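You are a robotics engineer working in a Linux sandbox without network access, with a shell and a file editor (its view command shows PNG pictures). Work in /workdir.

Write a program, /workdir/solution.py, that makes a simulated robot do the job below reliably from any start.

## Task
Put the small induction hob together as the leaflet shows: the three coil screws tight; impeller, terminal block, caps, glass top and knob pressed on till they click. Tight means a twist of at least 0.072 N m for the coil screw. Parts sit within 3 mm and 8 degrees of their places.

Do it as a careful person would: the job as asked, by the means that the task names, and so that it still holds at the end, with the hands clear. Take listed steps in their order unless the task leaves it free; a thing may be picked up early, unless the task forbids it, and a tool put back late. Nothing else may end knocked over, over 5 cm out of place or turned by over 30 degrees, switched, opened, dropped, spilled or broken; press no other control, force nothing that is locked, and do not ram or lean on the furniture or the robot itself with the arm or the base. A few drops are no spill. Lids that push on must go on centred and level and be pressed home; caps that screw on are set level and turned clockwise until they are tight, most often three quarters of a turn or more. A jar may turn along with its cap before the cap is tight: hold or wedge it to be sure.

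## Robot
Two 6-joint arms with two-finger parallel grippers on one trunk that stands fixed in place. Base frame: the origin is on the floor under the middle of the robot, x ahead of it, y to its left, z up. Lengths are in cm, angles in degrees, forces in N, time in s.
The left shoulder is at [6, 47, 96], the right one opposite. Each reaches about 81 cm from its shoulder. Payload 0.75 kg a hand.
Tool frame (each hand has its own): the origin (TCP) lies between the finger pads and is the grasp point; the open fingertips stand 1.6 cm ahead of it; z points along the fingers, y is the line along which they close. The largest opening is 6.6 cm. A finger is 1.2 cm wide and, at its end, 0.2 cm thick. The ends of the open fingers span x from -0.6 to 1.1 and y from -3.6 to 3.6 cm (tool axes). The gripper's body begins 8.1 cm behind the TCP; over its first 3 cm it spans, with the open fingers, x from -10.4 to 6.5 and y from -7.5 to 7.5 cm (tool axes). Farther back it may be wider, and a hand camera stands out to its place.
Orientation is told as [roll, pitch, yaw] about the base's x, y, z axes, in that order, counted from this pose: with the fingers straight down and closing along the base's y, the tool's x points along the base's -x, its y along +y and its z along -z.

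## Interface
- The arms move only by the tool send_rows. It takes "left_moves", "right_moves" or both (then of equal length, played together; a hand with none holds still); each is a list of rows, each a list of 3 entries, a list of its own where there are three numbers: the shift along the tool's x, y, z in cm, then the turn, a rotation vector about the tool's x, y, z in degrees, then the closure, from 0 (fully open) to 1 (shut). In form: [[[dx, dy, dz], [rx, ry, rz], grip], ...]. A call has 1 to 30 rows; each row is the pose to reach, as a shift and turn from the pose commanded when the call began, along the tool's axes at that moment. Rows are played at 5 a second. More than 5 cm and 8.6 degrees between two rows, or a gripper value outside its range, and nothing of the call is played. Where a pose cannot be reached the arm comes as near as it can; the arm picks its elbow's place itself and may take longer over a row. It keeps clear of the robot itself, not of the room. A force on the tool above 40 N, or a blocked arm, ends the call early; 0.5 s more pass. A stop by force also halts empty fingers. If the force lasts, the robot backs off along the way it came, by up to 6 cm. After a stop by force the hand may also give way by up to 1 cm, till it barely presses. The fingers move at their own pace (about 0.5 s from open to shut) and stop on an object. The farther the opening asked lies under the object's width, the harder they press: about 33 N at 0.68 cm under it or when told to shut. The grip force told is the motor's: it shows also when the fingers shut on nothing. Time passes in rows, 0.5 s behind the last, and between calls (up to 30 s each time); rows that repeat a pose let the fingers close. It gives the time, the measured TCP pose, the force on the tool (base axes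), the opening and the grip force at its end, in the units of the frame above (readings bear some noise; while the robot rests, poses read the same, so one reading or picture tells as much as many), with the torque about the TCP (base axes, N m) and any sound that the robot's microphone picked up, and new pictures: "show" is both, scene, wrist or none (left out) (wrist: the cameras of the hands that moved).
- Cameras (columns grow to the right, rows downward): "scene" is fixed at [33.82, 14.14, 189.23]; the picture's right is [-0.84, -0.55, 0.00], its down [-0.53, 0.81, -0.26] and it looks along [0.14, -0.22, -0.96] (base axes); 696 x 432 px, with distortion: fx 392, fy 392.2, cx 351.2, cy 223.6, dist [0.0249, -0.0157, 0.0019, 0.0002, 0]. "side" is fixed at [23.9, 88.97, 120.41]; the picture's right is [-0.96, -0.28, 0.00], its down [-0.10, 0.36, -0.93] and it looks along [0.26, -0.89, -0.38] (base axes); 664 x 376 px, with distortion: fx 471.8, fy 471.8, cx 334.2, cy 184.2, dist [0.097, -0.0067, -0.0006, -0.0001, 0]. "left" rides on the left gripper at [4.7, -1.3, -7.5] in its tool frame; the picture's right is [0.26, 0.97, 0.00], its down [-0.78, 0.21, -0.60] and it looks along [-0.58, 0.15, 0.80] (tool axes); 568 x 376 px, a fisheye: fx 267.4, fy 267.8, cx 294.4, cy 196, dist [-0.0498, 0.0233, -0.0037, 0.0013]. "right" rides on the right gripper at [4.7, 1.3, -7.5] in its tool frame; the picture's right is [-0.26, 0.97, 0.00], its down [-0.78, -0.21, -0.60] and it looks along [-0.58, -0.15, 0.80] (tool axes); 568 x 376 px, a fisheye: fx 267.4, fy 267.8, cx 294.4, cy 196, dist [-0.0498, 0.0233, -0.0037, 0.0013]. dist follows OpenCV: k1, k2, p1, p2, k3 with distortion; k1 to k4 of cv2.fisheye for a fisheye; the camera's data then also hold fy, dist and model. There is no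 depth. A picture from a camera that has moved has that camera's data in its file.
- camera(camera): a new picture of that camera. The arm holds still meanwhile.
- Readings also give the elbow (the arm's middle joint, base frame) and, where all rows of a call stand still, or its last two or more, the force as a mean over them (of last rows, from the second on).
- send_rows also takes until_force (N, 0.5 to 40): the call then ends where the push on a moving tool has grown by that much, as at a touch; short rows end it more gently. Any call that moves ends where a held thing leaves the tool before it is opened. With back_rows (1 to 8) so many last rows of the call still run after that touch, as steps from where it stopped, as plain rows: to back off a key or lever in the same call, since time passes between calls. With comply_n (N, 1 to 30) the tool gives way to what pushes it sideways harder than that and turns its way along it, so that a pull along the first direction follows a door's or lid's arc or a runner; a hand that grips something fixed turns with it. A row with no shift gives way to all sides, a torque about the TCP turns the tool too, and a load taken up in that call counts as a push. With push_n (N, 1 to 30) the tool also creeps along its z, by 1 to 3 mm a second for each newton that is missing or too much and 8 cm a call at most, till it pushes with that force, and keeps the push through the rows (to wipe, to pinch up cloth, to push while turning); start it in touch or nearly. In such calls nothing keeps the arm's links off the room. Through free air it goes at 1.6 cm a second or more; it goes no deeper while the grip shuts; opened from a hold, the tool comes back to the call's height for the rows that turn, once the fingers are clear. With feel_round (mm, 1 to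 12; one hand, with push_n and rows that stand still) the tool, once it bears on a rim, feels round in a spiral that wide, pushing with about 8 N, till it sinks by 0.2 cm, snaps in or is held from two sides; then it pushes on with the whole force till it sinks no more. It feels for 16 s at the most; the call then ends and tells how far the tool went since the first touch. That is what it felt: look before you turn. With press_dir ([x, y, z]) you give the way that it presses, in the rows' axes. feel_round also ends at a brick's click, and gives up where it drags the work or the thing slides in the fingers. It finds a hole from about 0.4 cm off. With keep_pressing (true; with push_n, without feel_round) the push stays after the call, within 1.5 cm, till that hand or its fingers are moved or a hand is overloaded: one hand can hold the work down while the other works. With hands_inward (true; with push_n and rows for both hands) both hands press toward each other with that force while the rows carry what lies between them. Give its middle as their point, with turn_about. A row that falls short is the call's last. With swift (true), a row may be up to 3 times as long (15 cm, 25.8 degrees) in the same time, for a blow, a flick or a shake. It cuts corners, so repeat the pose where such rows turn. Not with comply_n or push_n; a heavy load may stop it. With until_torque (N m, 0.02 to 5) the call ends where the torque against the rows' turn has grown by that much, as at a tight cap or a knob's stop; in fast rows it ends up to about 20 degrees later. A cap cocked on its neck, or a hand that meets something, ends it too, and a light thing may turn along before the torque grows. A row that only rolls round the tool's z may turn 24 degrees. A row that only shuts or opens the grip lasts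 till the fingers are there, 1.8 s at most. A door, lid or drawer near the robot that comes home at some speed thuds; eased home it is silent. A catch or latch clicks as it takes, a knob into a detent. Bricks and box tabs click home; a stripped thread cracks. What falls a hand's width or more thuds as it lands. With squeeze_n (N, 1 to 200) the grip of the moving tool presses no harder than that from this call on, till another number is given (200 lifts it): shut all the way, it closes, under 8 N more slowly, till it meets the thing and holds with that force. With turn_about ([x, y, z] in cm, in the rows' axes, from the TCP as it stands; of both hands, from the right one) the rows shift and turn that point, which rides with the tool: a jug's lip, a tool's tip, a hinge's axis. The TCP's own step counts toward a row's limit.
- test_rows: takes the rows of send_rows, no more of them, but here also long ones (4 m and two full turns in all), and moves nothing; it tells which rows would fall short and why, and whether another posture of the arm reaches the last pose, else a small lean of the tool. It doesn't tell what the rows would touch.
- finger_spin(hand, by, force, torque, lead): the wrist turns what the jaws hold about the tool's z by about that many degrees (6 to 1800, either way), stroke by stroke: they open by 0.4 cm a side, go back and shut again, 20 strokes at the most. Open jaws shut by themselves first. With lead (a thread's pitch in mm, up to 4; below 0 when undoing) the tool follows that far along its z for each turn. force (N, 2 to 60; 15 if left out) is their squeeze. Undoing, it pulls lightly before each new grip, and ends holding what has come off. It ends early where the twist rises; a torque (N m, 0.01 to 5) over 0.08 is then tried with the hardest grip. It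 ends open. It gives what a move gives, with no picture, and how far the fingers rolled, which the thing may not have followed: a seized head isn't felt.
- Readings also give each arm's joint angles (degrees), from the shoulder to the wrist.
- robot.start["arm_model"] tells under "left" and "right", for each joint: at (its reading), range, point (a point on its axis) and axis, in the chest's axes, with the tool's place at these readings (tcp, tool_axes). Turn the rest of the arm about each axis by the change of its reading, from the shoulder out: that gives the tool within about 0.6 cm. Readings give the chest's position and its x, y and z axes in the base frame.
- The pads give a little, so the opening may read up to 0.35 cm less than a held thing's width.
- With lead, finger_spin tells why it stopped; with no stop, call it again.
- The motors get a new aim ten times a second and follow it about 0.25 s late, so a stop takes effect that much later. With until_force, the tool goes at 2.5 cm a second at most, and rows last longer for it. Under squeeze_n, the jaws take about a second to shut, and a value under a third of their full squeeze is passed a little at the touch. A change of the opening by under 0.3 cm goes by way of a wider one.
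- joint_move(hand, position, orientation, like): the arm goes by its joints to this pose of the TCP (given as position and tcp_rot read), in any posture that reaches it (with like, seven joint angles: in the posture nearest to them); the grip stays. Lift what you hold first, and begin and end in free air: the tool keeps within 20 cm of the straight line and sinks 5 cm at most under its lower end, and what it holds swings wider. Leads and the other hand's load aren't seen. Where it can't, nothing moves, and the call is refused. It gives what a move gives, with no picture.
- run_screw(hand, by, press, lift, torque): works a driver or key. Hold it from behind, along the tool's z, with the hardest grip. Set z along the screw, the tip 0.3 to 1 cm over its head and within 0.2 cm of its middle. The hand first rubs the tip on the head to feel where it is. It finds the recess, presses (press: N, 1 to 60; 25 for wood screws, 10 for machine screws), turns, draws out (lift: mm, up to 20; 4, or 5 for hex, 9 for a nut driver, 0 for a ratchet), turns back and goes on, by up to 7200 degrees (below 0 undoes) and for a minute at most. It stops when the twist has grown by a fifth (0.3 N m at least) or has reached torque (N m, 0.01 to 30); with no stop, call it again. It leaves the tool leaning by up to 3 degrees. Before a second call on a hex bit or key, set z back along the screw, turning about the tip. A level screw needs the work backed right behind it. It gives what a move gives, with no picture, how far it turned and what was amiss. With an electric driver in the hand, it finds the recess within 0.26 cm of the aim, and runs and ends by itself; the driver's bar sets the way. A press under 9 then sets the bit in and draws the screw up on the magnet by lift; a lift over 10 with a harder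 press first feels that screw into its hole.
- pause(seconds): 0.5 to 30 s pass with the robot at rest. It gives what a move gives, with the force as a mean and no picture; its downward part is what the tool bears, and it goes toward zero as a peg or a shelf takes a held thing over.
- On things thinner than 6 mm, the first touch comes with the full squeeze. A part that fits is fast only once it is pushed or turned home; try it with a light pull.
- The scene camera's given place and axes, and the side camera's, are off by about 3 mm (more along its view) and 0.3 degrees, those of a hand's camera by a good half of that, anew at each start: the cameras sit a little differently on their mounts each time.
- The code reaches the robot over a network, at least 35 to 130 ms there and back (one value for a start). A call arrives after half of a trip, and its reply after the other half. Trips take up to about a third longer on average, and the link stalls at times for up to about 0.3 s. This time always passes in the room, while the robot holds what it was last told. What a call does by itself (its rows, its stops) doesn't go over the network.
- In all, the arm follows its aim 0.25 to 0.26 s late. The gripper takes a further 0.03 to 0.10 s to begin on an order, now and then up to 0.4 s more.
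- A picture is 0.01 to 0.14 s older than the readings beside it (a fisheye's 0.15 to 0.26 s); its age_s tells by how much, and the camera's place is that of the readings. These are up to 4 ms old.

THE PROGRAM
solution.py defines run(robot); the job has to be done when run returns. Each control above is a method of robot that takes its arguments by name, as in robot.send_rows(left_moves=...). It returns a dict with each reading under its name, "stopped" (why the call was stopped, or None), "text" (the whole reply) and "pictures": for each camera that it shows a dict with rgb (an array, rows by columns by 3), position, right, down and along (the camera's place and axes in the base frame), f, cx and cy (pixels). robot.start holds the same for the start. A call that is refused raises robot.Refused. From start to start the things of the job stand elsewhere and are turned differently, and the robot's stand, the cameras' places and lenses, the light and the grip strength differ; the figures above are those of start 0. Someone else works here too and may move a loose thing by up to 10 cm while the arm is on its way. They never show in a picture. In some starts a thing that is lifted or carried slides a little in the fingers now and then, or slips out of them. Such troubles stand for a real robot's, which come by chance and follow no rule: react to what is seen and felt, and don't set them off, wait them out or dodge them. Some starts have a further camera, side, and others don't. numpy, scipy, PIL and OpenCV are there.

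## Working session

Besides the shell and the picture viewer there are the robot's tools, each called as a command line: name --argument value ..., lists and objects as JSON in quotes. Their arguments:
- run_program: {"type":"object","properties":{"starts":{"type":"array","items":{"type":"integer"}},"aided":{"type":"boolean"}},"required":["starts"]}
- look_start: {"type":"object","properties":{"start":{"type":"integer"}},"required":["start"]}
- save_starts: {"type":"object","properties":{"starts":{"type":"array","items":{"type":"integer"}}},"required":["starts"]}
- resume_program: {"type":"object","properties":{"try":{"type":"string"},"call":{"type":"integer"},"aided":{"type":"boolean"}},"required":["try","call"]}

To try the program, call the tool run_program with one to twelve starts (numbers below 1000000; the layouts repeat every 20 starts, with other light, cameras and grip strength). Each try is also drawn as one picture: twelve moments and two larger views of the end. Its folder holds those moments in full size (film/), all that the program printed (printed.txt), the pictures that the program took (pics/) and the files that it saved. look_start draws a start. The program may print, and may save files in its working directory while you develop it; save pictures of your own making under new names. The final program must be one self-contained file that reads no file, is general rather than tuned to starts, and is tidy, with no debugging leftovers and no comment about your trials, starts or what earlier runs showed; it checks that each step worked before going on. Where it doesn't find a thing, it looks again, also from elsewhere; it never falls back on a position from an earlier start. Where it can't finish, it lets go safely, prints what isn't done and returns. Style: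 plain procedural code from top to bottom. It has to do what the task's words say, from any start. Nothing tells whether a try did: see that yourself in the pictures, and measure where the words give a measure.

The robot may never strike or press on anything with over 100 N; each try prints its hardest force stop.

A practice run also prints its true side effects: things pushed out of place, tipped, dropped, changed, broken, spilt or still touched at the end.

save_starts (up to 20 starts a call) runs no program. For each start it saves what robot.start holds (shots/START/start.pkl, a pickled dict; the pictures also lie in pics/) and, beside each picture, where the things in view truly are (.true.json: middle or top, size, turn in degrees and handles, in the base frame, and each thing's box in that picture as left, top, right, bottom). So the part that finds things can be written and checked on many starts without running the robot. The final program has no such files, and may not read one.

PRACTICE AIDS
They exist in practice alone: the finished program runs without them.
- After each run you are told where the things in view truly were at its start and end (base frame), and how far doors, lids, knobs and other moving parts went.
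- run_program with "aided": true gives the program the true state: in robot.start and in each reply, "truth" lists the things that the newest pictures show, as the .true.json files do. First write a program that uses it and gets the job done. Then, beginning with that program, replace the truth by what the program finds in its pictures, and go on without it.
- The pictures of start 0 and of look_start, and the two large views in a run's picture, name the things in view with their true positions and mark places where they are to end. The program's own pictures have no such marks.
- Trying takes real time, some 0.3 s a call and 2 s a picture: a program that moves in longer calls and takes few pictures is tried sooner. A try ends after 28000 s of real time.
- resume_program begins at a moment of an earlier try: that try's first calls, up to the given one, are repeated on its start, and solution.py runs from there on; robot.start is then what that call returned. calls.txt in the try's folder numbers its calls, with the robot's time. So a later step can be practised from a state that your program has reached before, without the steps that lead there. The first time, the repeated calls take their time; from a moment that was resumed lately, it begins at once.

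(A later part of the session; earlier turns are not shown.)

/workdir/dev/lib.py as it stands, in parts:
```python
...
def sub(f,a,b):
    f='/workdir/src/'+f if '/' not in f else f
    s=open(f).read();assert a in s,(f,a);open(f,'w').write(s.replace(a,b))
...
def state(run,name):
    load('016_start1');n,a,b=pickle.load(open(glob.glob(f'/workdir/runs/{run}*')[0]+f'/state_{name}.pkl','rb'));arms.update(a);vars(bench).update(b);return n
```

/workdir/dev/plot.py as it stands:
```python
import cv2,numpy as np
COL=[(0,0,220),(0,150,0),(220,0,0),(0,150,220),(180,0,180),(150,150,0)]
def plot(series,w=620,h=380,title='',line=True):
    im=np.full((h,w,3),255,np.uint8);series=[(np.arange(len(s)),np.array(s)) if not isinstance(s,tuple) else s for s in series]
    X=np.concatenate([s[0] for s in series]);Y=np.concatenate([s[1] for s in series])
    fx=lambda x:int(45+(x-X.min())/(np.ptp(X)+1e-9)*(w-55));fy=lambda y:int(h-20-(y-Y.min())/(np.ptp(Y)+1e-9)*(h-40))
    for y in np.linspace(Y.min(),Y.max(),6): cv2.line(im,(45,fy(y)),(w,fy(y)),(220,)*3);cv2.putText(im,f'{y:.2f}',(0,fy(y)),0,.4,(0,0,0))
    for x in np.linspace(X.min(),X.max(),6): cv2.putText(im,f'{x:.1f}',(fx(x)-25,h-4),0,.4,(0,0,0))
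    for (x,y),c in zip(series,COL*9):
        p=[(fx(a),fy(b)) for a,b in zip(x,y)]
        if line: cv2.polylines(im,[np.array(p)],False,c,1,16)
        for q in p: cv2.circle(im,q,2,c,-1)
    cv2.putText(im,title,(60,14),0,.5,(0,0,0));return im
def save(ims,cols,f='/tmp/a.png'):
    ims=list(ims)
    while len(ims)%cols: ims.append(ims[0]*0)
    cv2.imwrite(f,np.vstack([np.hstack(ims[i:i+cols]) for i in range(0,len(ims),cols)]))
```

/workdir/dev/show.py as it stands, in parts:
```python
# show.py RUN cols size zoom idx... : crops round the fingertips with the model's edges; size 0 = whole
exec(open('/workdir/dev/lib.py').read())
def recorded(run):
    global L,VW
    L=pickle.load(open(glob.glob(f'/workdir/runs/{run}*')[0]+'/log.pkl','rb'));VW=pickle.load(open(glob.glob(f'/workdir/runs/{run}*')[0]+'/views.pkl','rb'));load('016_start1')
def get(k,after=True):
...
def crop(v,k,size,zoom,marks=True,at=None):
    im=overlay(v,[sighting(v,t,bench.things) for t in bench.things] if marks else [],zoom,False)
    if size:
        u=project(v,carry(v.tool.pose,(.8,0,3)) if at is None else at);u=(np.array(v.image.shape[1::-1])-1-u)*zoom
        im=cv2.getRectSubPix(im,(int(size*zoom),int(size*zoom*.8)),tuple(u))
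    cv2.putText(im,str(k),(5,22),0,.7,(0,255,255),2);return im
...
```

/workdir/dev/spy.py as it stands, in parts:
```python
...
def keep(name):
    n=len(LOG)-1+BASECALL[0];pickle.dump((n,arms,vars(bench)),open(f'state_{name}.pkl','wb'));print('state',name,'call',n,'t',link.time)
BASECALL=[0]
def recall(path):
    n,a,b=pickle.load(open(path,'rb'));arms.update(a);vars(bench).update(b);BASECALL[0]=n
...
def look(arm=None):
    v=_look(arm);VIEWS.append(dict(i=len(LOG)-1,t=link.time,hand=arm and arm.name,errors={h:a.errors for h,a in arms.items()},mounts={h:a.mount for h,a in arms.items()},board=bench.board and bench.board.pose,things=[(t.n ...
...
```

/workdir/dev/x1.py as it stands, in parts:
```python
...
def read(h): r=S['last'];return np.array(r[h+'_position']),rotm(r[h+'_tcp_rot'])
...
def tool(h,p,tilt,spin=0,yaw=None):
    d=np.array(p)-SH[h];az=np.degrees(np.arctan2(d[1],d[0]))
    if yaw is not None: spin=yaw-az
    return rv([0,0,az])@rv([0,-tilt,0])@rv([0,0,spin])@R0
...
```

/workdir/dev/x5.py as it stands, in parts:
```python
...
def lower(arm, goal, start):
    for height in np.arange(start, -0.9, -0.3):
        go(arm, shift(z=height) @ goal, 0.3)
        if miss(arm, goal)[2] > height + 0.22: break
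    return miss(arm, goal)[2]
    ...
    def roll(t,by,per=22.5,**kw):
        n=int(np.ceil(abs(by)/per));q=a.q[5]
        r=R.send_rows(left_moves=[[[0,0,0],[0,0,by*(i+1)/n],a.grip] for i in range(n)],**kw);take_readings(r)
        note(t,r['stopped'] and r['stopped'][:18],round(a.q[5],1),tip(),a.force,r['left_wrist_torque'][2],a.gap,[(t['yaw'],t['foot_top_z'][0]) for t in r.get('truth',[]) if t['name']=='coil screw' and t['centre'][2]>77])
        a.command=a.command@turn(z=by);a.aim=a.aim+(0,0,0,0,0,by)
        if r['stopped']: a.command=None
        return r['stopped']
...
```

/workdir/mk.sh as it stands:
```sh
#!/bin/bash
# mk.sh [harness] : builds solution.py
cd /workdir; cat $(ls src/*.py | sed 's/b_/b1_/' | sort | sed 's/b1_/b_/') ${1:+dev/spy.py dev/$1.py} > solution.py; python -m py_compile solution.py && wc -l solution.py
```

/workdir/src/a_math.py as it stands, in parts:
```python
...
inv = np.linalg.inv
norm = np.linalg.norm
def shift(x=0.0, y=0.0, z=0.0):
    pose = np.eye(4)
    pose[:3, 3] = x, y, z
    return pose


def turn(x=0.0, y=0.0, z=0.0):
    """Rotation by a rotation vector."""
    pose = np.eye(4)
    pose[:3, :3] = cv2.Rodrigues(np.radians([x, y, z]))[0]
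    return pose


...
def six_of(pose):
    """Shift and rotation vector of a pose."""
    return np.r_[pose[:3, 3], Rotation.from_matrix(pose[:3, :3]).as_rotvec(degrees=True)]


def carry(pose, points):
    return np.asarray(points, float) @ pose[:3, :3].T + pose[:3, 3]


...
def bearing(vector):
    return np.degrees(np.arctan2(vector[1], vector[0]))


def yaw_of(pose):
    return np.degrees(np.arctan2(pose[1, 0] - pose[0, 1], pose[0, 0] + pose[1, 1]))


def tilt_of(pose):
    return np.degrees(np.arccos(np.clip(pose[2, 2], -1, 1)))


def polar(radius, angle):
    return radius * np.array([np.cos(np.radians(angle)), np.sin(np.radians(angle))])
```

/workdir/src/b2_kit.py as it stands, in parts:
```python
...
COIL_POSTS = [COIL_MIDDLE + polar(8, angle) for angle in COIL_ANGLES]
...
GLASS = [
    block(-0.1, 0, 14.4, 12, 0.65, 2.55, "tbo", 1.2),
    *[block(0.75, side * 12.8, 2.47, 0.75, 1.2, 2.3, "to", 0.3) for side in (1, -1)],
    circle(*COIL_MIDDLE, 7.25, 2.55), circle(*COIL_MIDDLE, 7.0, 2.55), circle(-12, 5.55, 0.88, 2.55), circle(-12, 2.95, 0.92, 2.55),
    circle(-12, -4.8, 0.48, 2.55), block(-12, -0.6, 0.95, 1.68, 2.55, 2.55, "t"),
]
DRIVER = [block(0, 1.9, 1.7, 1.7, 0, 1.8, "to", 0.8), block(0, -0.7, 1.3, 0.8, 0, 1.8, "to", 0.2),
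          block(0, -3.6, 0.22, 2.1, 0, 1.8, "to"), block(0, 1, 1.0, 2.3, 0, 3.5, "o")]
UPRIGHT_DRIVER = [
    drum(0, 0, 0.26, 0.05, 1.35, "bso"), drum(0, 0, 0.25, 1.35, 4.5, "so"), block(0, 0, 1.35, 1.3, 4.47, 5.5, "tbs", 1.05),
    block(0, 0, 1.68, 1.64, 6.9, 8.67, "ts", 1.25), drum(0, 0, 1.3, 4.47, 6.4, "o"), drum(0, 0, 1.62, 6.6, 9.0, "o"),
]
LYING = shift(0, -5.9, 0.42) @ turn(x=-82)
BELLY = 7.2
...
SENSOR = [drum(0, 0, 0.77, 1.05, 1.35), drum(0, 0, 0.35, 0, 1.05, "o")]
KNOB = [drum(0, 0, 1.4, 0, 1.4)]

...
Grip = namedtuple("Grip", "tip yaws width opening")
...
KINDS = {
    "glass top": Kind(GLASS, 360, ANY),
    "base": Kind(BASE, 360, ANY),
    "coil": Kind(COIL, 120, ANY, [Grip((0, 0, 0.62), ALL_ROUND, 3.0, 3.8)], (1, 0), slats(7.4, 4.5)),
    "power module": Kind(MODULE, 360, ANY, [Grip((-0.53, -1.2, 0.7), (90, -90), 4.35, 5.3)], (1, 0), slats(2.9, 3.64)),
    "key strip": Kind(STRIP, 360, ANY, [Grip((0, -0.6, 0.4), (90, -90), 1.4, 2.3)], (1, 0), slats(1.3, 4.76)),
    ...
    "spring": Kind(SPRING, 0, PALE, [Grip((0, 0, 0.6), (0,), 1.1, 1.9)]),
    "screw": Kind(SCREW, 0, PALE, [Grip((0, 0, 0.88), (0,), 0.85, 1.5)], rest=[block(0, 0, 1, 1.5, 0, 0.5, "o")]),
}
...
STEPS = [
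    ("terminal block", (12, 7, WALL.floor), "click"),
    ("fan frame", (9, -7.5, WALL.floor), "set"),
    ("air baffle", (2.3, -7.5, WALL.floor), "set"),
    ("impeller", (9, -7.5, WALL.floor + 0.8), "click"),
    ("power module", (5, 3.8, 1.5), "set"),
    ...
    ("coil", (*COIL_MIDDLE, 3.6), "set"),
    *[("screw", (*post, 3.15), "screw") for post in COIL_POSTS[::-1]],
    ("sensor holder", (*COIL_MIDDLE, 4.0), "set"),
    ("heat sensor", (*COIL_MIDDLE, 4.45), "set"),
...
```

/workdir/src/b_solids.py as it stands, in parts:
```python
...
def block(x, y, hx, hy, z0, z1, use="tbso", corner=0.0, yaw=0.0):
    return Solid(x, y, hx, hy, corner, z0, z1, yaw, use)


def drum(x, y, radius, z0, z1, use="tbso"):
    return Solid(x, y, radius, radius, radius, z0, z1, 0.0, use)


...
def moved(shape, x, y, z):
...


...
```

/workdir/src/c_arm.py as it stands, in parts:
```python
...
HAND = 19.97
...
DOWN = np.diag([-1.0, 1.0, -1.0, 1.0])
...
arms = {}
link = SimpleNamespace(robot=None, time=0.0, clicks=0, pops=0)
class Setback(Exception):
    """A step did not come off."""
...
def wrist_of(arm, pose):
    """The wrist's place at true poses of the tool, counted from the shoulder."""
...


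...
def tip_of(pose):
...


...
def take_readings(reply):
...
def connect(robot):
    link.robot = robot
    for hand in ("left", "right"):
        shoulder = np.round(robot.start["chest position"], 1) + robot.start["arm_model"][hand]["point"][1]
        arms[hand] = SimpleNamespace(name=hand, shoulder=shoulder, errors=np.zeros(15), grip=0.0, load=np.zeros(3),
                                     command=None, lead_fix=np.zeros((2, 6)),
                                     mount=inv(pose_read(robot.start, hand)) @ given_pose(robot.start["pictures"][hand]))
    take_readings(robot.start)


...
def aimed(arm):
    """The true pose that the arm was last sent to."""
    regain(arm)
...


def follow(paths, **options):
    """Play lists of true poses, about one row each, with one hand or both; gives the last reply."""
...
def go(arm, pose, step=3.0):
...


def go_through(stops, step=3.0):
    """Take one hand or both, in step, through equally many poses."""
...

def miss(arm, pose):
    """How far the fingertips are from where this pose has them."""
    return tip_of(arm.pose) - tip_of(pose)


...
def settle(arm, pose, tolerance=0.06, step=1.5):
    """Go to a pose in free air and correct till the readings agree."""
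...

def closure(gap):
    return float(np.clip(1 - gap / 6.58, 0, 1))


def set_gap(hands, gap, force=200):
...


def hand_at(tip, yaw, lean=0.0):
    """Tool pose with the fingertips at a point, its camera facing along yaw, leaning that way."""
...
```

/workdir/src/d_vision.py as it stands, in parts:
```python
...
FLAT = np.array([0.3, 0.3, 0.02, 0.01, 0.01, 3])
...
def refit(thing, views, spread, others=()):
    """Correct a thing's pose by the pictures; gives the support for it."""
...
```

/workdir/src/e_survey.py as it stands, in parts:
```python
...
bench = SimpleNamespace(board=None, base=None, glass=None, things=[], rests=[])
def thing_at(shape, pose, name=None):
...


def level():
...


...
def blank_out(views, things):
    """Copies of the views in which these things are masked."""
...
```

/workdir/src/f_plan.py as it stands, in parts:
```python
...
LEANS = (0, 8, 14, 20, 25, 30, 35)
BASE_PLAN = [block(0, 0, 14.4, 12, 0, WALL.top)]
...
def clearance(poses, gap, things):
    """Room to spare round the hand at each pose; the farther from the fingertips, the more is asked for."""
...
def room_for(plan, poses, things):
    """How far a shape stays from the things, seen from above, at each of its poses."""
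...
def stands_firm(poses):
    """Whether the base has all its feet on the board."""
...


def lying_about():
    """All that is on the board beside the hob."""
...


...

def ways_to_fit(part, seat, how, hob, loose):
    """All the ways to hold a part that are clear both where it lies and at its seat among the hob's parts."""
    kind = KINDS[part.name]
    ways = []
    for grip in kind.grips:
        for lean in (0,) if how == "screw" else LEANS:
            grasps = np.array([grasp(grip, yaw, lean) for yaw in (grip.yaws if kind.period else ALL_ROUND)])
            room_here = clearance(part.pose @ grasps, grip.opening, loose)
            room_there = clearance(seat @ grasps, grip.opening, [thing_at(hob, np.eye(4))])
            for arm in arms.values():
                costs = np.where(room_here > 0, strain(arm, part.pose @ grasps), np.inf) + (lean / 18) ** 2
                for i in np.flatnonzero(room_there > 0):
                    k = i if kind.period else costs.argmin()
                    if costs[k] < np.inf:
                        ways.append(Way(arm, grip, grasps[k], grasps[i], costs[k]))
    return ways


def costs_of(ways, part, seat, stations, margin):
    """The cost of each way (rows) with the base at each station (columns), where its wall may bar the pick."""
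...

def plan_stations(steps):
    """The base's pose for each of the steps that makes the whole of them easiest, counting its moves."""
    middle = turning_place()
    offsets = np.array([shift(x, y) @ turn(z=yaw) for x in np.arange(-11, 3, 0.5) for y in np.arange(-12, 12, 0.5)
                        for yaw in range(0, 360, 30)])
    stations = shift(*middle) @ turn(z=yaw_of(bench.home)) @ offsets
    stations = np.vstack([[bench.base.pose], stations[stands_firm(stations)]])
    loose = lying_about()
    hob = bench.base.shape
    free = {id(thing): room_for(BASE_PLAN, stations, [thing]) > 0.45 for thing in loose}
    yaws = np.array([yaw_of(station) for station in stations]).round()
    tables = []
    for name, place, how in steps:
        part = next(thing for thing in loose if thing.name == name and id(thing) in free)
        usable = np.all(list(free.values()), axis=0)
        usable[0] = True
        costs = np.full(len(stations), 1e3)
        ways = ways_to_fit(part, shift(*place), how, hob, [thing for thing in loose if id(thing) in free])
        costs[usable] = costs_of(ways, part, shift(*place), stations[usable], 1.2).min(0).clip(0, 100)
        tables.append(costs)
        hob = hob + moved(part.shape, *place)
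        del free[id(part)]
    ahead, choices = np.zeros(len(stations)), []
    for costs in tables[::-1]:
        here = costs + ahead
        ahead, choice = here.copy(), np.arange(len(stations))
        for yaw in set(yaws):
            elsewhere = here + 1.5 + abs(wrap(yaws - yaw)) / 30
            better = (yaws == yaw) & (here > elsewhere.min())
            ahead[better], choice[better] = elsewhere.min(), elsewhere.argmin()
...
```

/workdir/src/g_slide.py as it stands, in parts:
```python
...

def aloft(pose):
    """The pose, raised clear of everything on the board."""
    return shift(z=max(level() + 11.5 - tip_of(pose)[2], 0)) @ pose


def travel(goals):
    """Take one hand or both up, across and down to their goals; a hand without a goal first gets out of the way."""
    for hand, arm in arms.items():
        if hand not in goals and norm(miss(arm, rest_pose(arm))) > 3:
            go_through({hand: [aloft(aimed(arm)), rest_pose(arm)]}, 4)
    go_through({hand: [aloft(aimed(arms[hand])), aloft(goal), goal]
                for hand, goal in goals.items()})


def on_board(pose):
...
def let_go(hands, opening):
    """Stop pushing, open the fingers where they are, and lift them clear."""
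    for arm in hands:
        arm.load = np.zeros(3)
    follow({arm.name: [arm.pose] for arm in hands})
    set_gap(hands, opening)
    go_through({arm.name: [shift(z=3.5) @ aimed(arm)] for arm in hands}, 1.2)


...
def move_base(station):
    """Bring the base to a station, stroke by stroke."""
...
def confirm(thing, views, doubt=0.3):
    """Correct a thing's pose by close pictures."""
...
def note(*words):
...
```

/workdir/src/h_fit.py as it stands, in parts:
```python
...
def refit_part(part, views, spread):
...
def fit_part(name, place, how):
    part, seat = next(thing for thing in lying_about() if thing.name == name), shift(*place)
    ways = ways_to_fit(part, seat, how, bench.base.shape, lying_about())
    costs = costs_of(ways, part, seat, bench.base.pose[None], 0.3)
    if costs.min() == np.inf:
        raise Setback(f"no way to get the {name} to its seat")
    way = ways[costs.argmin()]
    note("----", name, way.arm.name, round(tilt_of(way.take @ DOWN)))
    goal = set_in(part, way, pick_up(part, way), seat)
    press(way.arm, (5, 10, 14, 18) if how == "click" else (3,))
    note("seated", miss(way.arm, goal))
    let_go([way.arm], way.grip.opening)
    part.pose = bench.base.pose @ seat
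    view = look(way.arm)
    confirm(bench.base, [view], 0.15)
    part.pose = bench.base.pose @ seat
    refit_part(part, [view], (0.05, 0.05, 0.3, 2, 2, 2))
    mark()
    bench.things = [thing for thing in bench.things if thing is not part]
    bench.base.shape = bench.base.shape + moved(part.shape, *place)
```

```bash
cd /workdir
cat > src/i_screws.py <<'EOF'
# ----------------------------------------------------------------------------
# The screwdriver
# ----------------------------------------------------------------------------

# The driver in the tool's frame when it is held from behind, and how far it is swung from there when it is picked up.
STRAIGHT = shift(z=BELLY + 0.5) @ turn(y=180) @ turn(z=90)
PICK_SWING = -42

# N m: where a screw begins to bite, and where it is surely tight.
SNUG, TIGHT = 0.06, 0.11


def swung(held, angle):
    """The held driver, swung between the pads about its widest place."""
    pivot = shift(*carry(held, (0, 0, BELLY)))
    return pivot @ turn(y=angle) @ inv(pivot) @ held


def see_driver(arm):
    """Correct the driver's pose in the hand; gives the view with the driver masked."""
    view = look(arm)
    driver = thing_at(moved(UPRIGHT_DRIVER, 0, 0, -BELLY), view.tool.pose @ arm.held @ shift(z=BELLY))
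    support = refit(driver, [view], (0.05, 0.15, 0.15, 3, 1, 1))
    arm.held = inv(view.tool.pose) @ driver.pose @ shift(z=-BELLY)
    note("driver", round(support, 2), arm.held[:3, 3], carry(arm.held, (0, 0, BELLY)))
    if support < 0.35:
        raise Setback("the screwdriver has shifted in the hand")
    return blank_out([view], [driver])[0]


def take_driver(arm, driver):
    """Pick the driver up aslant, stand it on its tip, and swing the hand upright over it."""
    arm.grip = closure(4.8)
    held = swung(STRAIGHT, PICK_SWING)
    travel({arm.name: driver.pose @ hand_at((0, 1.5, 5), -90)})
    if refit_part(driver, [look(arm)], FLAT) < 0.4:
        raise Setback("the screwdriver is not where it was")
    goal = driver.pose @ LYING @ inv(held)
    go(arm, shift(z=4) @ goal)
    settle(arm, shift(z=2.5) @ goal, 0.1)
    go(arm, goal, 0.6)
    set_gap([arm], 0)
    if abs(arm.gap - 3.35) > 0.3:
        raise Setback("the fingers missed the screwdriver")
    arm.held = held
    spot = driver.pose @ shift(y=-1)
    go_through({arm.name: [shift(z=7) @ goal, shift(z=2) @ spot @ inv(held)]})
    lower(arm, spot @ inv(held), 0.6)
    spot = shift(*carry(arm.pose, held[:3, 3])) @ turn(z=yaw_of(spot))
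    arm.load = np.array([0, 0, -7])
    follow({arm.name: [spot @ inv(swung(STRAIGHT, angle)) for angle in np.linspace(PICK_SWING, 2, 16)]})
    arm.load, arm.held = np.zeros(3), swung(STRAIGHT, 2)
    go(arm, shift(z=1.5) @ aimed(arm), 0.6)
    see_driver(arm)


def put_driver_back(arm, driver):
    """Set the driver's tip on the board where it lay, and lower the handle so that it swings flat."""
    last = driver.pose @ LYING @ inv(swung(STRAIGHT, PICK_SWING)) @ shift(*carry(STRAIGHT - arm.held, (0, 0, BELLY)))
    arc = [driver.pose @ shift(0, *polar(BELLY, rise) - polar(BELLY, 10)) @ inv(driver.pose) @ last for rise in np.linspace(50, 12, 14)]
    travel({arm.name: shift(z=2) @ arc[0]})
    go(arm, arc[0], 0.5)
    follow({arm.name: arc})
    let_go([arm], 4.8)
    refit_part(driver, [look(arm)], FLAT)


def drive_screw(arm, place):
    """Run a screw down with quick strokes of the wrist till it bites, then with slow ones till it is tight."""
    head = np.add(place, (0, 0, 1.6))

    def pose_at(height, angle):
        point = carry(bench.base.pose, head)
        axis = turn(z=bearing(point - arm.shoulder)) @ turn(y=-driving_lean(arm, point))
        return shift(z=height) @ shift(*point) @ axis @ turn(z=angle) @ DOWN @ shift(*-arm.held[:3, 3])

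    travel({arm.name: pose_at(2, 135)})
    snug = False
    for _ in range(20):
        confirm(bench.base, [see_driver(arm)], 0.15)
        settle(arm, pose_at(0.7, 135), 0.1)
        depth = lower(arm, pose_at(0, 135), 0.1)
        note("touch", round(head[2] + depth, 2), miss(arm, pose_at(0, 135)), arm.force)
        if head[2] + depth > place[2] + 0.7:
            head[2] += min(depth, 0.1)
        stopped = roll(arm, 135, 4.5, until_torque=TIGHT) if snug else roll(arm, 270, until_torque=SNUG)
        note("rolled", snug, stopped, arm.q[5], arm.force)
        go(arm, shift(z=1.3) @ arm.pose, 0.5)
        if snug and stopped:
            return
        snug = stopped
        roll(arm, -135 - arm.aim[5])
    raise Setback("a screw does not get tight")


EOF
python - <<'EOF'
exec(open('/workdir/dev/lib.py').read())
sub('c_arm.py','''def miss(arm, pose):''','''def roll(arm, by, step=22.5, **options):
    """Roll the wrist alone, clockwise as seen from behind; gives whether the torque stopped it."""
    angles = np.linspace(0, by, max(int(np.ceil(abs(by) / step)), 1) + 1)[1:].tolist()
    reply = link.robot.send_rows(**{arm.name + "_moves": [[[0, 0, 0], [0, 0, angle], arm.grip] for angle in angles]}, **options)
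    take_readings(reply)
    arm.aim = arm.aim + (0, 0, 0, 0, 0, by)
    arm.command = None if reply["stopped"] else arm.command @ turn(z=by)
    if reply["stopped"] and "torque grew" not in reply["stopped"]:
        raise Setback(reply["stopped"])
    return bool(reply["stopped"])


def miss(arm, pose):''')
sub('c_arm.py','''def closure(gap):''','''def lower(arm, pose, start, end=-0.9):
    """Go down toward a pose in short steps till something bears the hand; gives how far above the pose that is."""
    for height in np.arange(start, end - 0.01, -0.3):
        go(arm, shift(z=height) @ pose, 0.3)
        if miss(arm, pose)[2] > height + 0.25:
            break
    return miss(arm, pose)[2]


def closure(gap):''')
sub('c_arm.py','command=None, lead_fix','command=None, held=None, lead_fix')
sub('g_slide.py','''def aloft(pose):
    """The pose, raised clear of everything on the board."""
    return shift(z=max(level() + 11.5 - tip_of(pose)[2], 0)) @ pose''','''def aloft(arm, pose):
    """The pose, raised so that the hand and what it holds are clear of everything on the board."""
    lowest = tip_of(pose)[2] if arm.held is None else min(tip_of(pose)[2], (pose @ arm.held)[2, 3] + 1)
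    return shift(z=max(level() + 11.5 - lowest, 0)) @ pose''')
sub('g_slide.py','[aloft(aimed(arm)), rest','[aloft(arm, aimed(arm)), rest')
sub('g_slide.py','''[aloft(aimed(arms[hand])), aloft(goal), goal]
                for''','''[aloft(arms[hand], aimed(arms[hand])), aloft(arms[hand], goal), goal] for''')
sub('g_slide.py','''        arm.load = np.zeros(3)
    follow(''','''        arm.load, arm.held = np.zeros(3), None
    follow(''')
sub('f_plan.py','(0,) if how == "screw" else LEANS','LEANS')
sub('f_plan.py','def ways_to_fit(part, seat, how, hob, loose)','def ways_to_fit(part, seat, hob, loose)')
sub('f_plan.py','shift(*place), how, hob,','shift(*place), hob,')
sub('h_fit.py','part, seat, how, bench','part, seat, bench')
sub('f_plan.py','''def plan_stations(''','''def driving_lean(arm, heads):
    """How far the driver has to lean for the arm to reach screw heads at these points."""
    length = HAND + BELLY + 0.5
    wrists = heads + (0, 0, length) - arm.shoulder - arm.errors[6:9]
    return np.degrees(np.maximum(norm(wrists[..., :2], axis=-1) - np.sqrt(57.6 ** 2 - wrists[..., 2] ** 2), 0) / length)


def nearest_arm(thing):
    return min(arms.values(), key=lambda arm: norm(thing.pose[:3, 3] - arm.shoulder))


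def plan_stations(''')
sub('f_plan.py','''        part = next(thing for thing in loose if thing.name == name and id(thing) in free)
        usable = np.all(list(free.values()), axis=0)
        usable[0] = True
''','''        usable = np.all(list(free.values()), axis=0)
        usable[0] = True
        part = next(thing for thing in loose if thing.name == name and id(thing) in free)
        if how == "drive":
            leans = driving_lean(nearest_arm(part), (stations @ (*place, 1))[:, :3])
            tables.append(np.where(usable, np.where(leans < 8.5, (leans / 4) ** 2, 100), 1e3))
            continue
''')
sub('b2_kit.py','''    *[("screw", (*post, 3.15), "screw") for post in COIL_POSTS[::-1]],
''','''    *[("screw", (*COIL_POSTS[number], 3.5), "set") for number in (1, 2, 0)],
    *[("screwdriver", (*COIL_POSTS[number], 3.1), "drive") for number in (0, 2, 1)],
''')
sub('b2_kit.py','Grip((0, 0, 0.88), (0,), 0.85, 1.5)','Grip((0, 0, 0.8), (0,), 0.8, 1.5)')
sub('b2_kit.py','KNOB = [drum(0, 0, 1.4, 0, 1.4)]','KNOB = [drum(0, 0, 1.45, 0, 1.5)]')
EOF
cat > dev/t_plan3.py <<'EOF'
exec(open('/workdir/dev/lib.py').read())
def report(steps):
    t0=time.time();S=plan_stations(steps);print(time.time()-t0)
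    hob=bench.base.shape;loose=lying_about()
    for st,(name,place,how) in zip(S,steps):
        part=next(t for t in loose if t.name==name)
        if how=='drive': print('drive',st[:2,3],round(yaw_of(st)),driving_lean(arms['left'],carry(st,place)));continue
        if how=='lid': print('lid',st[:2,3],round(yaw_of(st)));continue
        W=ways_to_fit(part,shift(*place),hob,loose);c=costs_of(W,part,shift(*place),st[None],.3)
        w=W[c.argmin()] if c.min()<np.inf else None
        print(name,st[:2,3],round(yaw_of(st)),len(W),c.min().round(1),w and (w.arm.name,round(tilt_of(w.put@DOWN)),float(norm(wrist_of(w.arm,st@shift(*place)@w.put)).round(1))))
        hob=hob+moved(part.shape,*place);loose=[t for t in loose if t is not part]
if 't_plan3' in sys.argv[0]:
    state(sys.argv[1],sys.argv[2])
    for t in bench.things:
        if t is not bench.base or sys.argv[3]=='0': t.shape=KINDS[t.name].shape
    report(STEPS[int(sys.argv[3]):])
EOF
sed -i 's/def recall(path):/def recall(path):\n    _recall(path)\n    for a in arms.values(): vars(a).setdefault("held",None)\n    for t in bench.things:\n        if t is not bench.base: t.shape=KINDS[t.name].shape\ndef _recall(path):/' dev/spy.py
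python dev/t_plan3.py 020 glass 0
```

```text
6.67032265663147
terminal block [56.32 -4.41] -180 4 1.1 ('right', 8, 54.5)
fan frame [54.31 -1.92] -90 17 3.5 ('right', 25, 55.7)
air baffle [54.31 -1.92] -90 14 1.6 ('right', 14, 56.2)
impeller [54.31 -1.92] -90 168 0.2 ('right', 8, 52.3)
power module [54.31 -1.92] -90 14 4.6 ('right', 30, 57.7)
key strip [58.27 10.09] 0 16 1.0 ('left', 14, 51.9)
cap [58.27 10.09] 0 168 0.0 ('left', 0, 49.9)
cap [58.27 10.09] 0 100 1.1 ('left', 14, 55.9)
cap [55.78  7.59] 90 113 0.9 ('left', 14, 55.6)
cap [55.78  7.59] 90 33 0.1 ('left', 0, 54.9)
spring [54.31 -2.42] 90 147 0.0 ('right', 0, 54.5)
spring [54.31 -2.42] 90 154 0.2 ('right', 8, 53.8)
coil [54.31 -2.42] 90 37 4.7 ('right', 35, 56.3)
screw [54.31 -2.42] 90 168 0.8 ('right', 14, 55.3)
screw [54.31 -2.42] 90 165 6.0 ('right', 35, 58.5)
screw [58.83 -6.91] -180 168 0.6 ('right', 14, 54.2)
drive [55.77 10.09] -180 0.0
drive [55.77 10.09] -180 5.158010589830945
drive [53.28  7.58] 90 1.3111232808632578
sensor holder [54.32 -4.42] 90 168 3.2 ('right', 30, 56.0)
heat sensor [54.32 -4.42] 90 168 3.2 ('right', 30, 56.0)
```

```bash
cd /workdir && python - <<'EOF'
exec(open('/workdir/dev/lib.py').read())
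sub('b2_kit.py','''    *[("screw", (*COIL_POSTS[number], 3.5), "set") for number in (1, 2, 0)],
    *[("screwdriver", (*COIL_POSTS[number], 3.1), "drive") for number in (0, 2, 1)],
''','''    *[("screw", (*COIL_POSTS[number], 3.5), "set") for number in (2, 0)],
    *[("screwdriver", (*COIL_POSTS[number], 3.1), "drive") for number in (0, 2)],
    ("screw", (*COIL_POSTS[1], 3.5), "set"),
    ("screwdriver", (*COIL_POSTS[1], 3.1), "drive"),
''')
EOF
python dev/t_plan3.py 020 glass 0
cat > dev/x5.py <<'EOF'
RESUME='/workdir/runs/034_start18/state_left.pkl'
def main():
    a=arms['left'];d=next(t for t in bench.things if t.name=='screwdriver')
    take_driver(a,d);keep('taken')
    drive_screw(a,(*COIL_POSTS[1],3.1));keep('driven')
    put_driver_back(a,d);keep('back')
    move_base(shift(56.3,-6.9,level()));keep('zero')
    for s in STEPS[-2:]: fit_part(*s);keep(s[0][-6:])
EOF
./mk.sh x5
```

```text
7.632268667221069
terminal block [56.32 -4.41] -180 4 1.1 ('right', 8, 54.5)
fan frame [54.31 -1.92] -90 17 3.5 ('right', 25, 55.7)
air baffle [54.31 -1.92] -90 14 1.6 ('right', 14, 56.2)
impeller [54.31 -1.92] -90 168 0.2 ('right', 8, 52.3)
power module [54.31 -1.92] -90 14 4.6 ('right', 30, 57.7)
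key strip [58.27 10.09] 0 16 1.0 ('left', 14, 51.9)
cap [58.27 10.09] 0 168 0.0 ('left', 0, 49.9)
cap [58.27 10.09] 0 100 1.1 ('left', 14, 55.9)
cap [55.78  7.59] 90 113 0.9 ('left', 14, 55.6)
cap [55.78  7.59] 90 33 0.1 ('left', 0, 54.9)
spring [53.31 -0.92] 90 147 0.0 ('right', 0, 54.6)
spring [53.31 -0.92] 90 154 0.2 ('right', 8, 53.9)
coil [53.31 -0.92] 90 37 4.9 ('right', 35, 56.5)
screw [56.33 -6.91] -180 165 6.1 ('right', 35, 58.5)
screw [56.33 -6.91] -180 168 0.2 ('right', 8, 54.5)
drive [55.77 10.09] -180 0.0
drive [55.77 10.09] -180 5.158010589830945
screw [53.81 -1.42] 90 168 0.9 ('right', 14, 55.7)
drive [53.28  7.58] 90 1.3111232808632578
sensor holder [54.32 -4.42] 90 168 3.2 ('right', 30, 56.0)
heat sensor [54.32 -4.42] 90 168 3.2 ('right', 30, 56.0)
1696 solution.py
```

resume_program --try "034_start18" --call 660 --aided true

```text
start 18: the program ran to its end; ended at 1234 s after 136 calls; force stops 0; side effects: none; picture: runs/038_start18/film.png
truly, at the start (base frame, cm): cooling fan frame middle [69.8, -41.5, 76.0], turned -90.0 degrees; green power module middle [49.8, -23.5, 77.1], turned -90.0 degrees; key and display strip middle [39.8, -1.5, 78.1], turned -90.0 degrees; touch key spring middle [52.8, -34.5, 76.0], turned -90.0 degrees; touch key spring middle [52.8, -39.0, 76.0], turned -90.0 degrees; air baffle middle [46.8, -41.5, 76.3], turned -90.0 degrees; induction coil middle [65.4, -25.5, 76.8], turned -90.0 degrees; sensor holder middle [52.8, -43.5, 75.9], turned -90.0 degrees; heat sensor middle [40.8, -32.5, 76.0], turned -90.0 degrees; fan impeller middle [60.3, -41.5, 75.9], turned -90.0 degrees; red retaining cap middle [39.8, 15.0, 75.8], turned -90.0 degrees; red retaining cap middle [39.8,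 19.4, 75.8], turned -90.0 degrees; red retaining cap middle [39.8, 23.8, 75.8], turned -90.0 degrees; red retaining cap middle [39.8, 28.2, 75.8], turned -90.0 degrees; mains terminal block middle [46.8, -34.0, 76.0], turned -90.0 degrees; coil screw middle [40.8, -17.5, 75.8], turned -90.0 degrees
truly, at the end (base frame, cm): cooling fan frame middle [71.5, 13.9, 77.2], turned -7.0 degrees; green power module middle [59.8, 11.3, 77.6], turned -7.0 degrees; key and display strip middle [61.4, -6.0, 81.1], turned -7.0 degrees; touch key spring middle [56.0, -5.3, 80.2], turned -67.0 degrees; touch key spring middle [58.5, -5.6, 80.2], turned -84.0 degrees; air baffle middle [70.6, 7.2, 77.5], turned -7.0 degrees; induction coil middle [63.4, 9.2, 79.4], turned -7.0 degrees; sensor holder middle [52.8, -43.5, 75.9], turned -90.0 degrees; heat sensor middle [40.8, -32.5, 76.0], turned -90.0 degrees; fan impeller middle [71.5, 14.0, 77.9], turned 128.0 degrees; red retaining cap middle [69.0, -6.9, 80.1], turned -42.0 degrees; red retaining cap middle [53.8, 9.3, 77.5], turned -53.0 degrees; red retaining cap middle [53.8, -5.0, 80.1], turned -14.0 degrees; mains terminal block middle [57.5, 18.7, 77.3], turned -7.0 degrees; coil screw middle [40.8, -17.5, 75.8], turned -90.0 degrees; coil screw middle [55.8, 5.1, 78.9], turned 165.0 degrees
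state taken call 675 t 1033.5
  [91] stopped in row 6 (left hand): the torque grew by the amount asked; the commanded pose is now the measured one
  [101] stopped in row 5 (left hand): the torque grew by the amount asked; the commanded pose is now the measured one
state driven call 763 t 1179.9
state back call 771 t 1197.8
SETBACK no hold on the base ain()
    ~~~~^^
  File "solution.py", line 1695, in main
    move_base(shift(56.3,-6.9,level()));keep('zero')
    ~~~~~~~~~^^^^^^^^^^^^^^^^^^^^^^^^^^
  File "solution.py", line 1390, in move_base
    holds, count = plan_stroke(path)
                   ~~~~~~~~~~~^^^^^^
  File "solution.py", line 1304, in plan_stroke
    raise Setback("no hold on the base")
<run_path>.Setback: no hold on the base
```

```bash
cd /workdir; cut -c1-130 runs/038_start18/notes.txt | grep -v 'confirm\|slide'
```

```text
1009 v0 refit screwdriver 0.58 [-0.17 -0.62  0.    0.    0.   -1.37]
1034 v1 driver 0.63 [-0.28  0.11  7.71] [-0.27  0.05  0.51]
1043 v2 driver 0.62 [-0.28  0.08  7.72] [-0.28  0.03  0.52]
1050 v2 touch 4.7 [ 0.01 -0.22  0.  ] [ 3.2 -4.8 12.7]
1054 v2 rolled False False 135.67828576541288 [ 0.7 -0.7  8.4]
1060 v3 driver 0.64 [-0.2  -0.18  7.67] [-0.36  0.01  0.48]
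1067 v3 touch 4.41 [-0.07 -0.16 -0.29] [-7.4  8.   7.4]
1070 v3 rolled False False 136.02940589648077 [-3.3  4.5  8.5]
1076 v4 driver 0.61 [-0.06 -0.06  7.66] [-0.39  0.01  0.47]
1083 v4 touch 4.31 [ 0.07 -0.01 -0.1 ] [ 2.5 -3.6 11.2]
1087 v4 rolled False False 135.85670233172752 [ 3.4 -3.1 12.3]
1092 v5 driver 0.65 [-0.1  -0.04  7.69] [-0.4   0.01  0.49]
1099 v5 touch 4.44 [ 0.01 -0.11  0.13] [0.3 0.6 6.3]
1102 v5 rolled False False 136.01391079861335 [ 3.2 -1.9  8.1]
1108 v6 driver 0.64 [-0.01 -0.02  7.64] [-0.4   0.01  0.45]
1115 v6 touch 4.2 [ 0.05  0.01 -0.21] [ 4.2 -4.2 10. ]
1119 v6 rolled False False 135.77255184528317 [-3.7  3.   5.3]
1124 v7 driver 0.63 [-0.04  0.    7.64] [-0.39  0.01  0.45]
1131 v7 touch 4.24 [ 0.06 -0.02  0.04] [ 0.  -0.6  9.1]
1134 v7 rolled False False 135.90517927553603 [-1.4  2.3  2.3]
1140 v8 driver 0.62 [-0.26 -0.02  7.65] [-0.39  0.    0.46]
1146 v8 touch 4.06 [-0.   -0.11 -0.19] [ 3.  -3.3  9.7]
1150 v8 rolled False False 135.89586562106544 [-6.6  6.1  5.4]
1156 v9 driver 0.63 [-0.07 -0.01  7.57] [-0.4   0.    0.37]
1164 v9 touch 4.02 [-0.01  0.03 -0.03] [-0.2  0.5  9.1]
1166 v9 rolled False True -46.35972769805727 [ 2.9 -2.9  2.4]
1170 v10 driver 0.64 [-0.08 -0.01  7.53] [-0.38 -0.    0.33]
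1176 v10 touch 4.09 [-0.02  0.04  0.07] [-3.2  4.1  5.2]
1178 v10 rolled True True -123.86008264728578 [ 6.  -5.5  3.7]
1198 v11 refit screwdriver 0.28 [ 0.43  0.06  0.    0.   -0.   -3.87]
```

```bash
cd /workdir && python - <<'EOF'
exec(open('/workdir/dev/show.py').read())
recorded('038');ims=[]
for k in (0,11): v=get(k);d=next(t for t in bench.things if t.name=='screwdriver');print(d.pose[:3,3]);ims.append(crop(v,k,220,3,True,d.pose[:3,3]))
save(ims,2)
state('038','back');print([(t.name,t.pose[:3,3]) for t in bench.things])
EOF
```

```text
[39.74 38.76 75.31]
[39.57 38.14 75.32]
[('glass top', array([58.81, 36.41, 75.31])), ('base', array([54.1 ,  7.54, 75.32])), ('screwdriver', array([40.  , 38.2 , 75.32])), ('knob', array([ 40.67, -38.65,  75.31])), ('sensor holder', array([ 52.54, -43.25,  75.31])), ('heat sensor', array([ 40.65, -32.42,  75.32])), ('screw', array([47.31, -5.94, 78.93])), ('screw', array([ 40.56, -21.56,  75.32])), ('screw', array([ 40.56, -17.54,  75.32]))]
```

View /tmp/a.png

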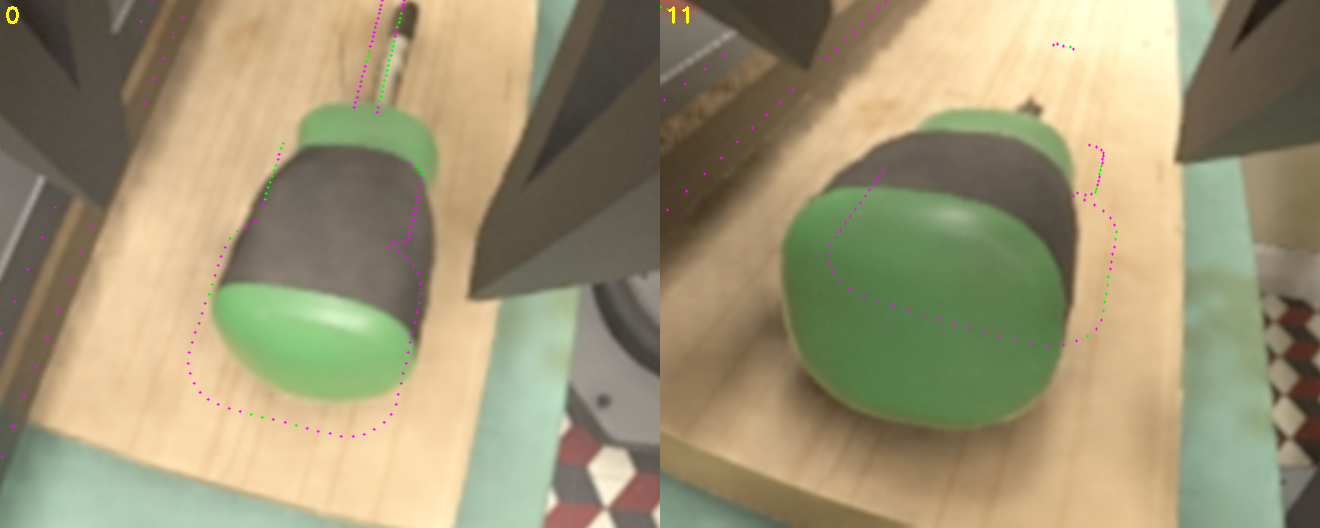

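```bash
cd /workdir; python - <<'EOF'
exec(open('/workdir/dev/lib.py').read())
sub('b2_kit.py','''DRIVER = [block(0, 1.9, 1.7, 1.7, 0, 1.8, "to", 0.8), block(0, -0.7, 1.3, 0.8, 0, 1.8, "to", 0.2),
          block(0, -3.6, 0.22, 2.1, 0, 1.8, "to"), block(0, 1, 1.0, 2.3, 0, 3.5, "o")]''','''DRIVER = [block(0, 1.7, 1.7, 1.7, 0, 1.6, "to", 0.8), block(0, -0.8, 1.35, 0.7, 0, 2.2, "to", 0.2),
          block(0, -3.7, 0.25, 2.2, 0, 0.75, "to"), block(0, 1, 1.0, 2.0, 0, 3.3, "o")]''')
sub('i_screws.py','''    if refit_part(driver, [look(arm)], FLAT) < 0.4:
        raise Setback("the screwdriver is not where it was")
''','''    see_lying(driver, arm)
''')
sub('i_screws.py','''    refit_part(driver, [look(arm)], FLAT)
''','''    see_lying(driver, arm)
''')
sub('i_screws.py','''    travel({arm.name: driver.pose @ hand_at((0, 1.5, 5), -90)})
''','')
sub('i_screws.py','''def take_driver(''','''def see_lying(driver, arm):
    """Correct the driver's place on the board by a close picture."""
    travel({arm.name: driver.pose @ hand_at((0, 0, 6), -90, -15)})
    lying = thing_at(UPRIGHT_DRIVER, driver.pose @ LYING)
    support = refit(lying, [look(arm)], (0.5, 0.08, 0.5, 0.7, 4, 0.5))
    note("lying", support, six_of(inv(driver.pose) @ lying.pose @ inv(LYING)))
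    if support < 0.45:
        raise Setback("the screwdriver is not where it was")
    driver.pose = on_board(lying.pose @ inv(LYING))


def take_driver(''')
EOF
cat > dev/t_lid.py <<'EOF'
exec(open('/workdir/dev/lib.py').read())
state('038','back');bench.things=[t for t in bench.things if t.name in('base','glass top','screwdriver','knob')]
bench.things[2].pose=shift(39.6,38.1,level());bench.things[2].shape=DRIVER
others=[t for t in lying_about() if t is not bench.glass]
print(bench.board.pose[:3,3],bench.home[:3,3])
B=np.array([shift(x,y,level())@turn(z=a) for x in np.arange(55,63,1) for y in np.arange(-9,0,.5) for a in range(-20,25,5)])
B=B[stands_firm(B)&(room_for(BASE_PLAN,B,others)>.5)]
G=np.array([shift(x,y,level())@turn(z=a) for x in np.arange(44,62,1) for y in np.arange(16,32,1) for a in range(-50,20,5)])
G=G[room_for(GLASS[:3],G,others)>.8]
leans=range(20,55,5)
H=lambda side,l: hand_at((.75,side*(13.3-.9*np.tan(np.radians(min(l,35)))),.85),-side*90,l)
st=lambda a,P: norm(wrist_of(arms[a],P),axis=-1)
R=[]
for b in B:
    sl=[st('left',shift(z=8)@b@H(1,l)) for l in leans]
    if min(sl[:6])>58.5: continue
    base=thing_at(bench.base.shape,b)
    g=G[room_for(GLASS[:3],G,[thing_at(BASE_PLAN,b)])>.8]
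    for l in leans:
        P=g@H(-1,l);s=np.maximum(st('right',P),st('right',shift(z=8)@P));k=np.flatnonzero(s<58.8)
        if len(k):
            k=k[clearance(P[k],6.3,[base]+others)>.1]
            if len(k): i=k[s[k].argmin()];R.append((s[i],l,*g[i][:2,3],yaw_of(g[i]),*b[:2,3],yaw_of(b),sl[4],sl[5]))
R=np.array(R);print(len(B),len(G),len(R))
for l in leans:
    r=R[R[:,1]==l];print(r[np.argsort(np.maximum(r[:,0],r[:,-1]))][:3])
EOF
python dev/t_lid.py
```

```text
[55.64 -1.23 75.31] [58.56 -1.41 75.12]
349 1877 0Traceback (most recent call last):
  File "/workdir/dev/t_lid.py", line 26, in <module>
    r=R[R[:,1]==l];print(r[np.argsort(np.maximum(r[:,0],r[:,-1]))][:3])
        ~^^^^^
IndexError: too many indices for array: array is 1-dimensional, but 2 were indexed
```

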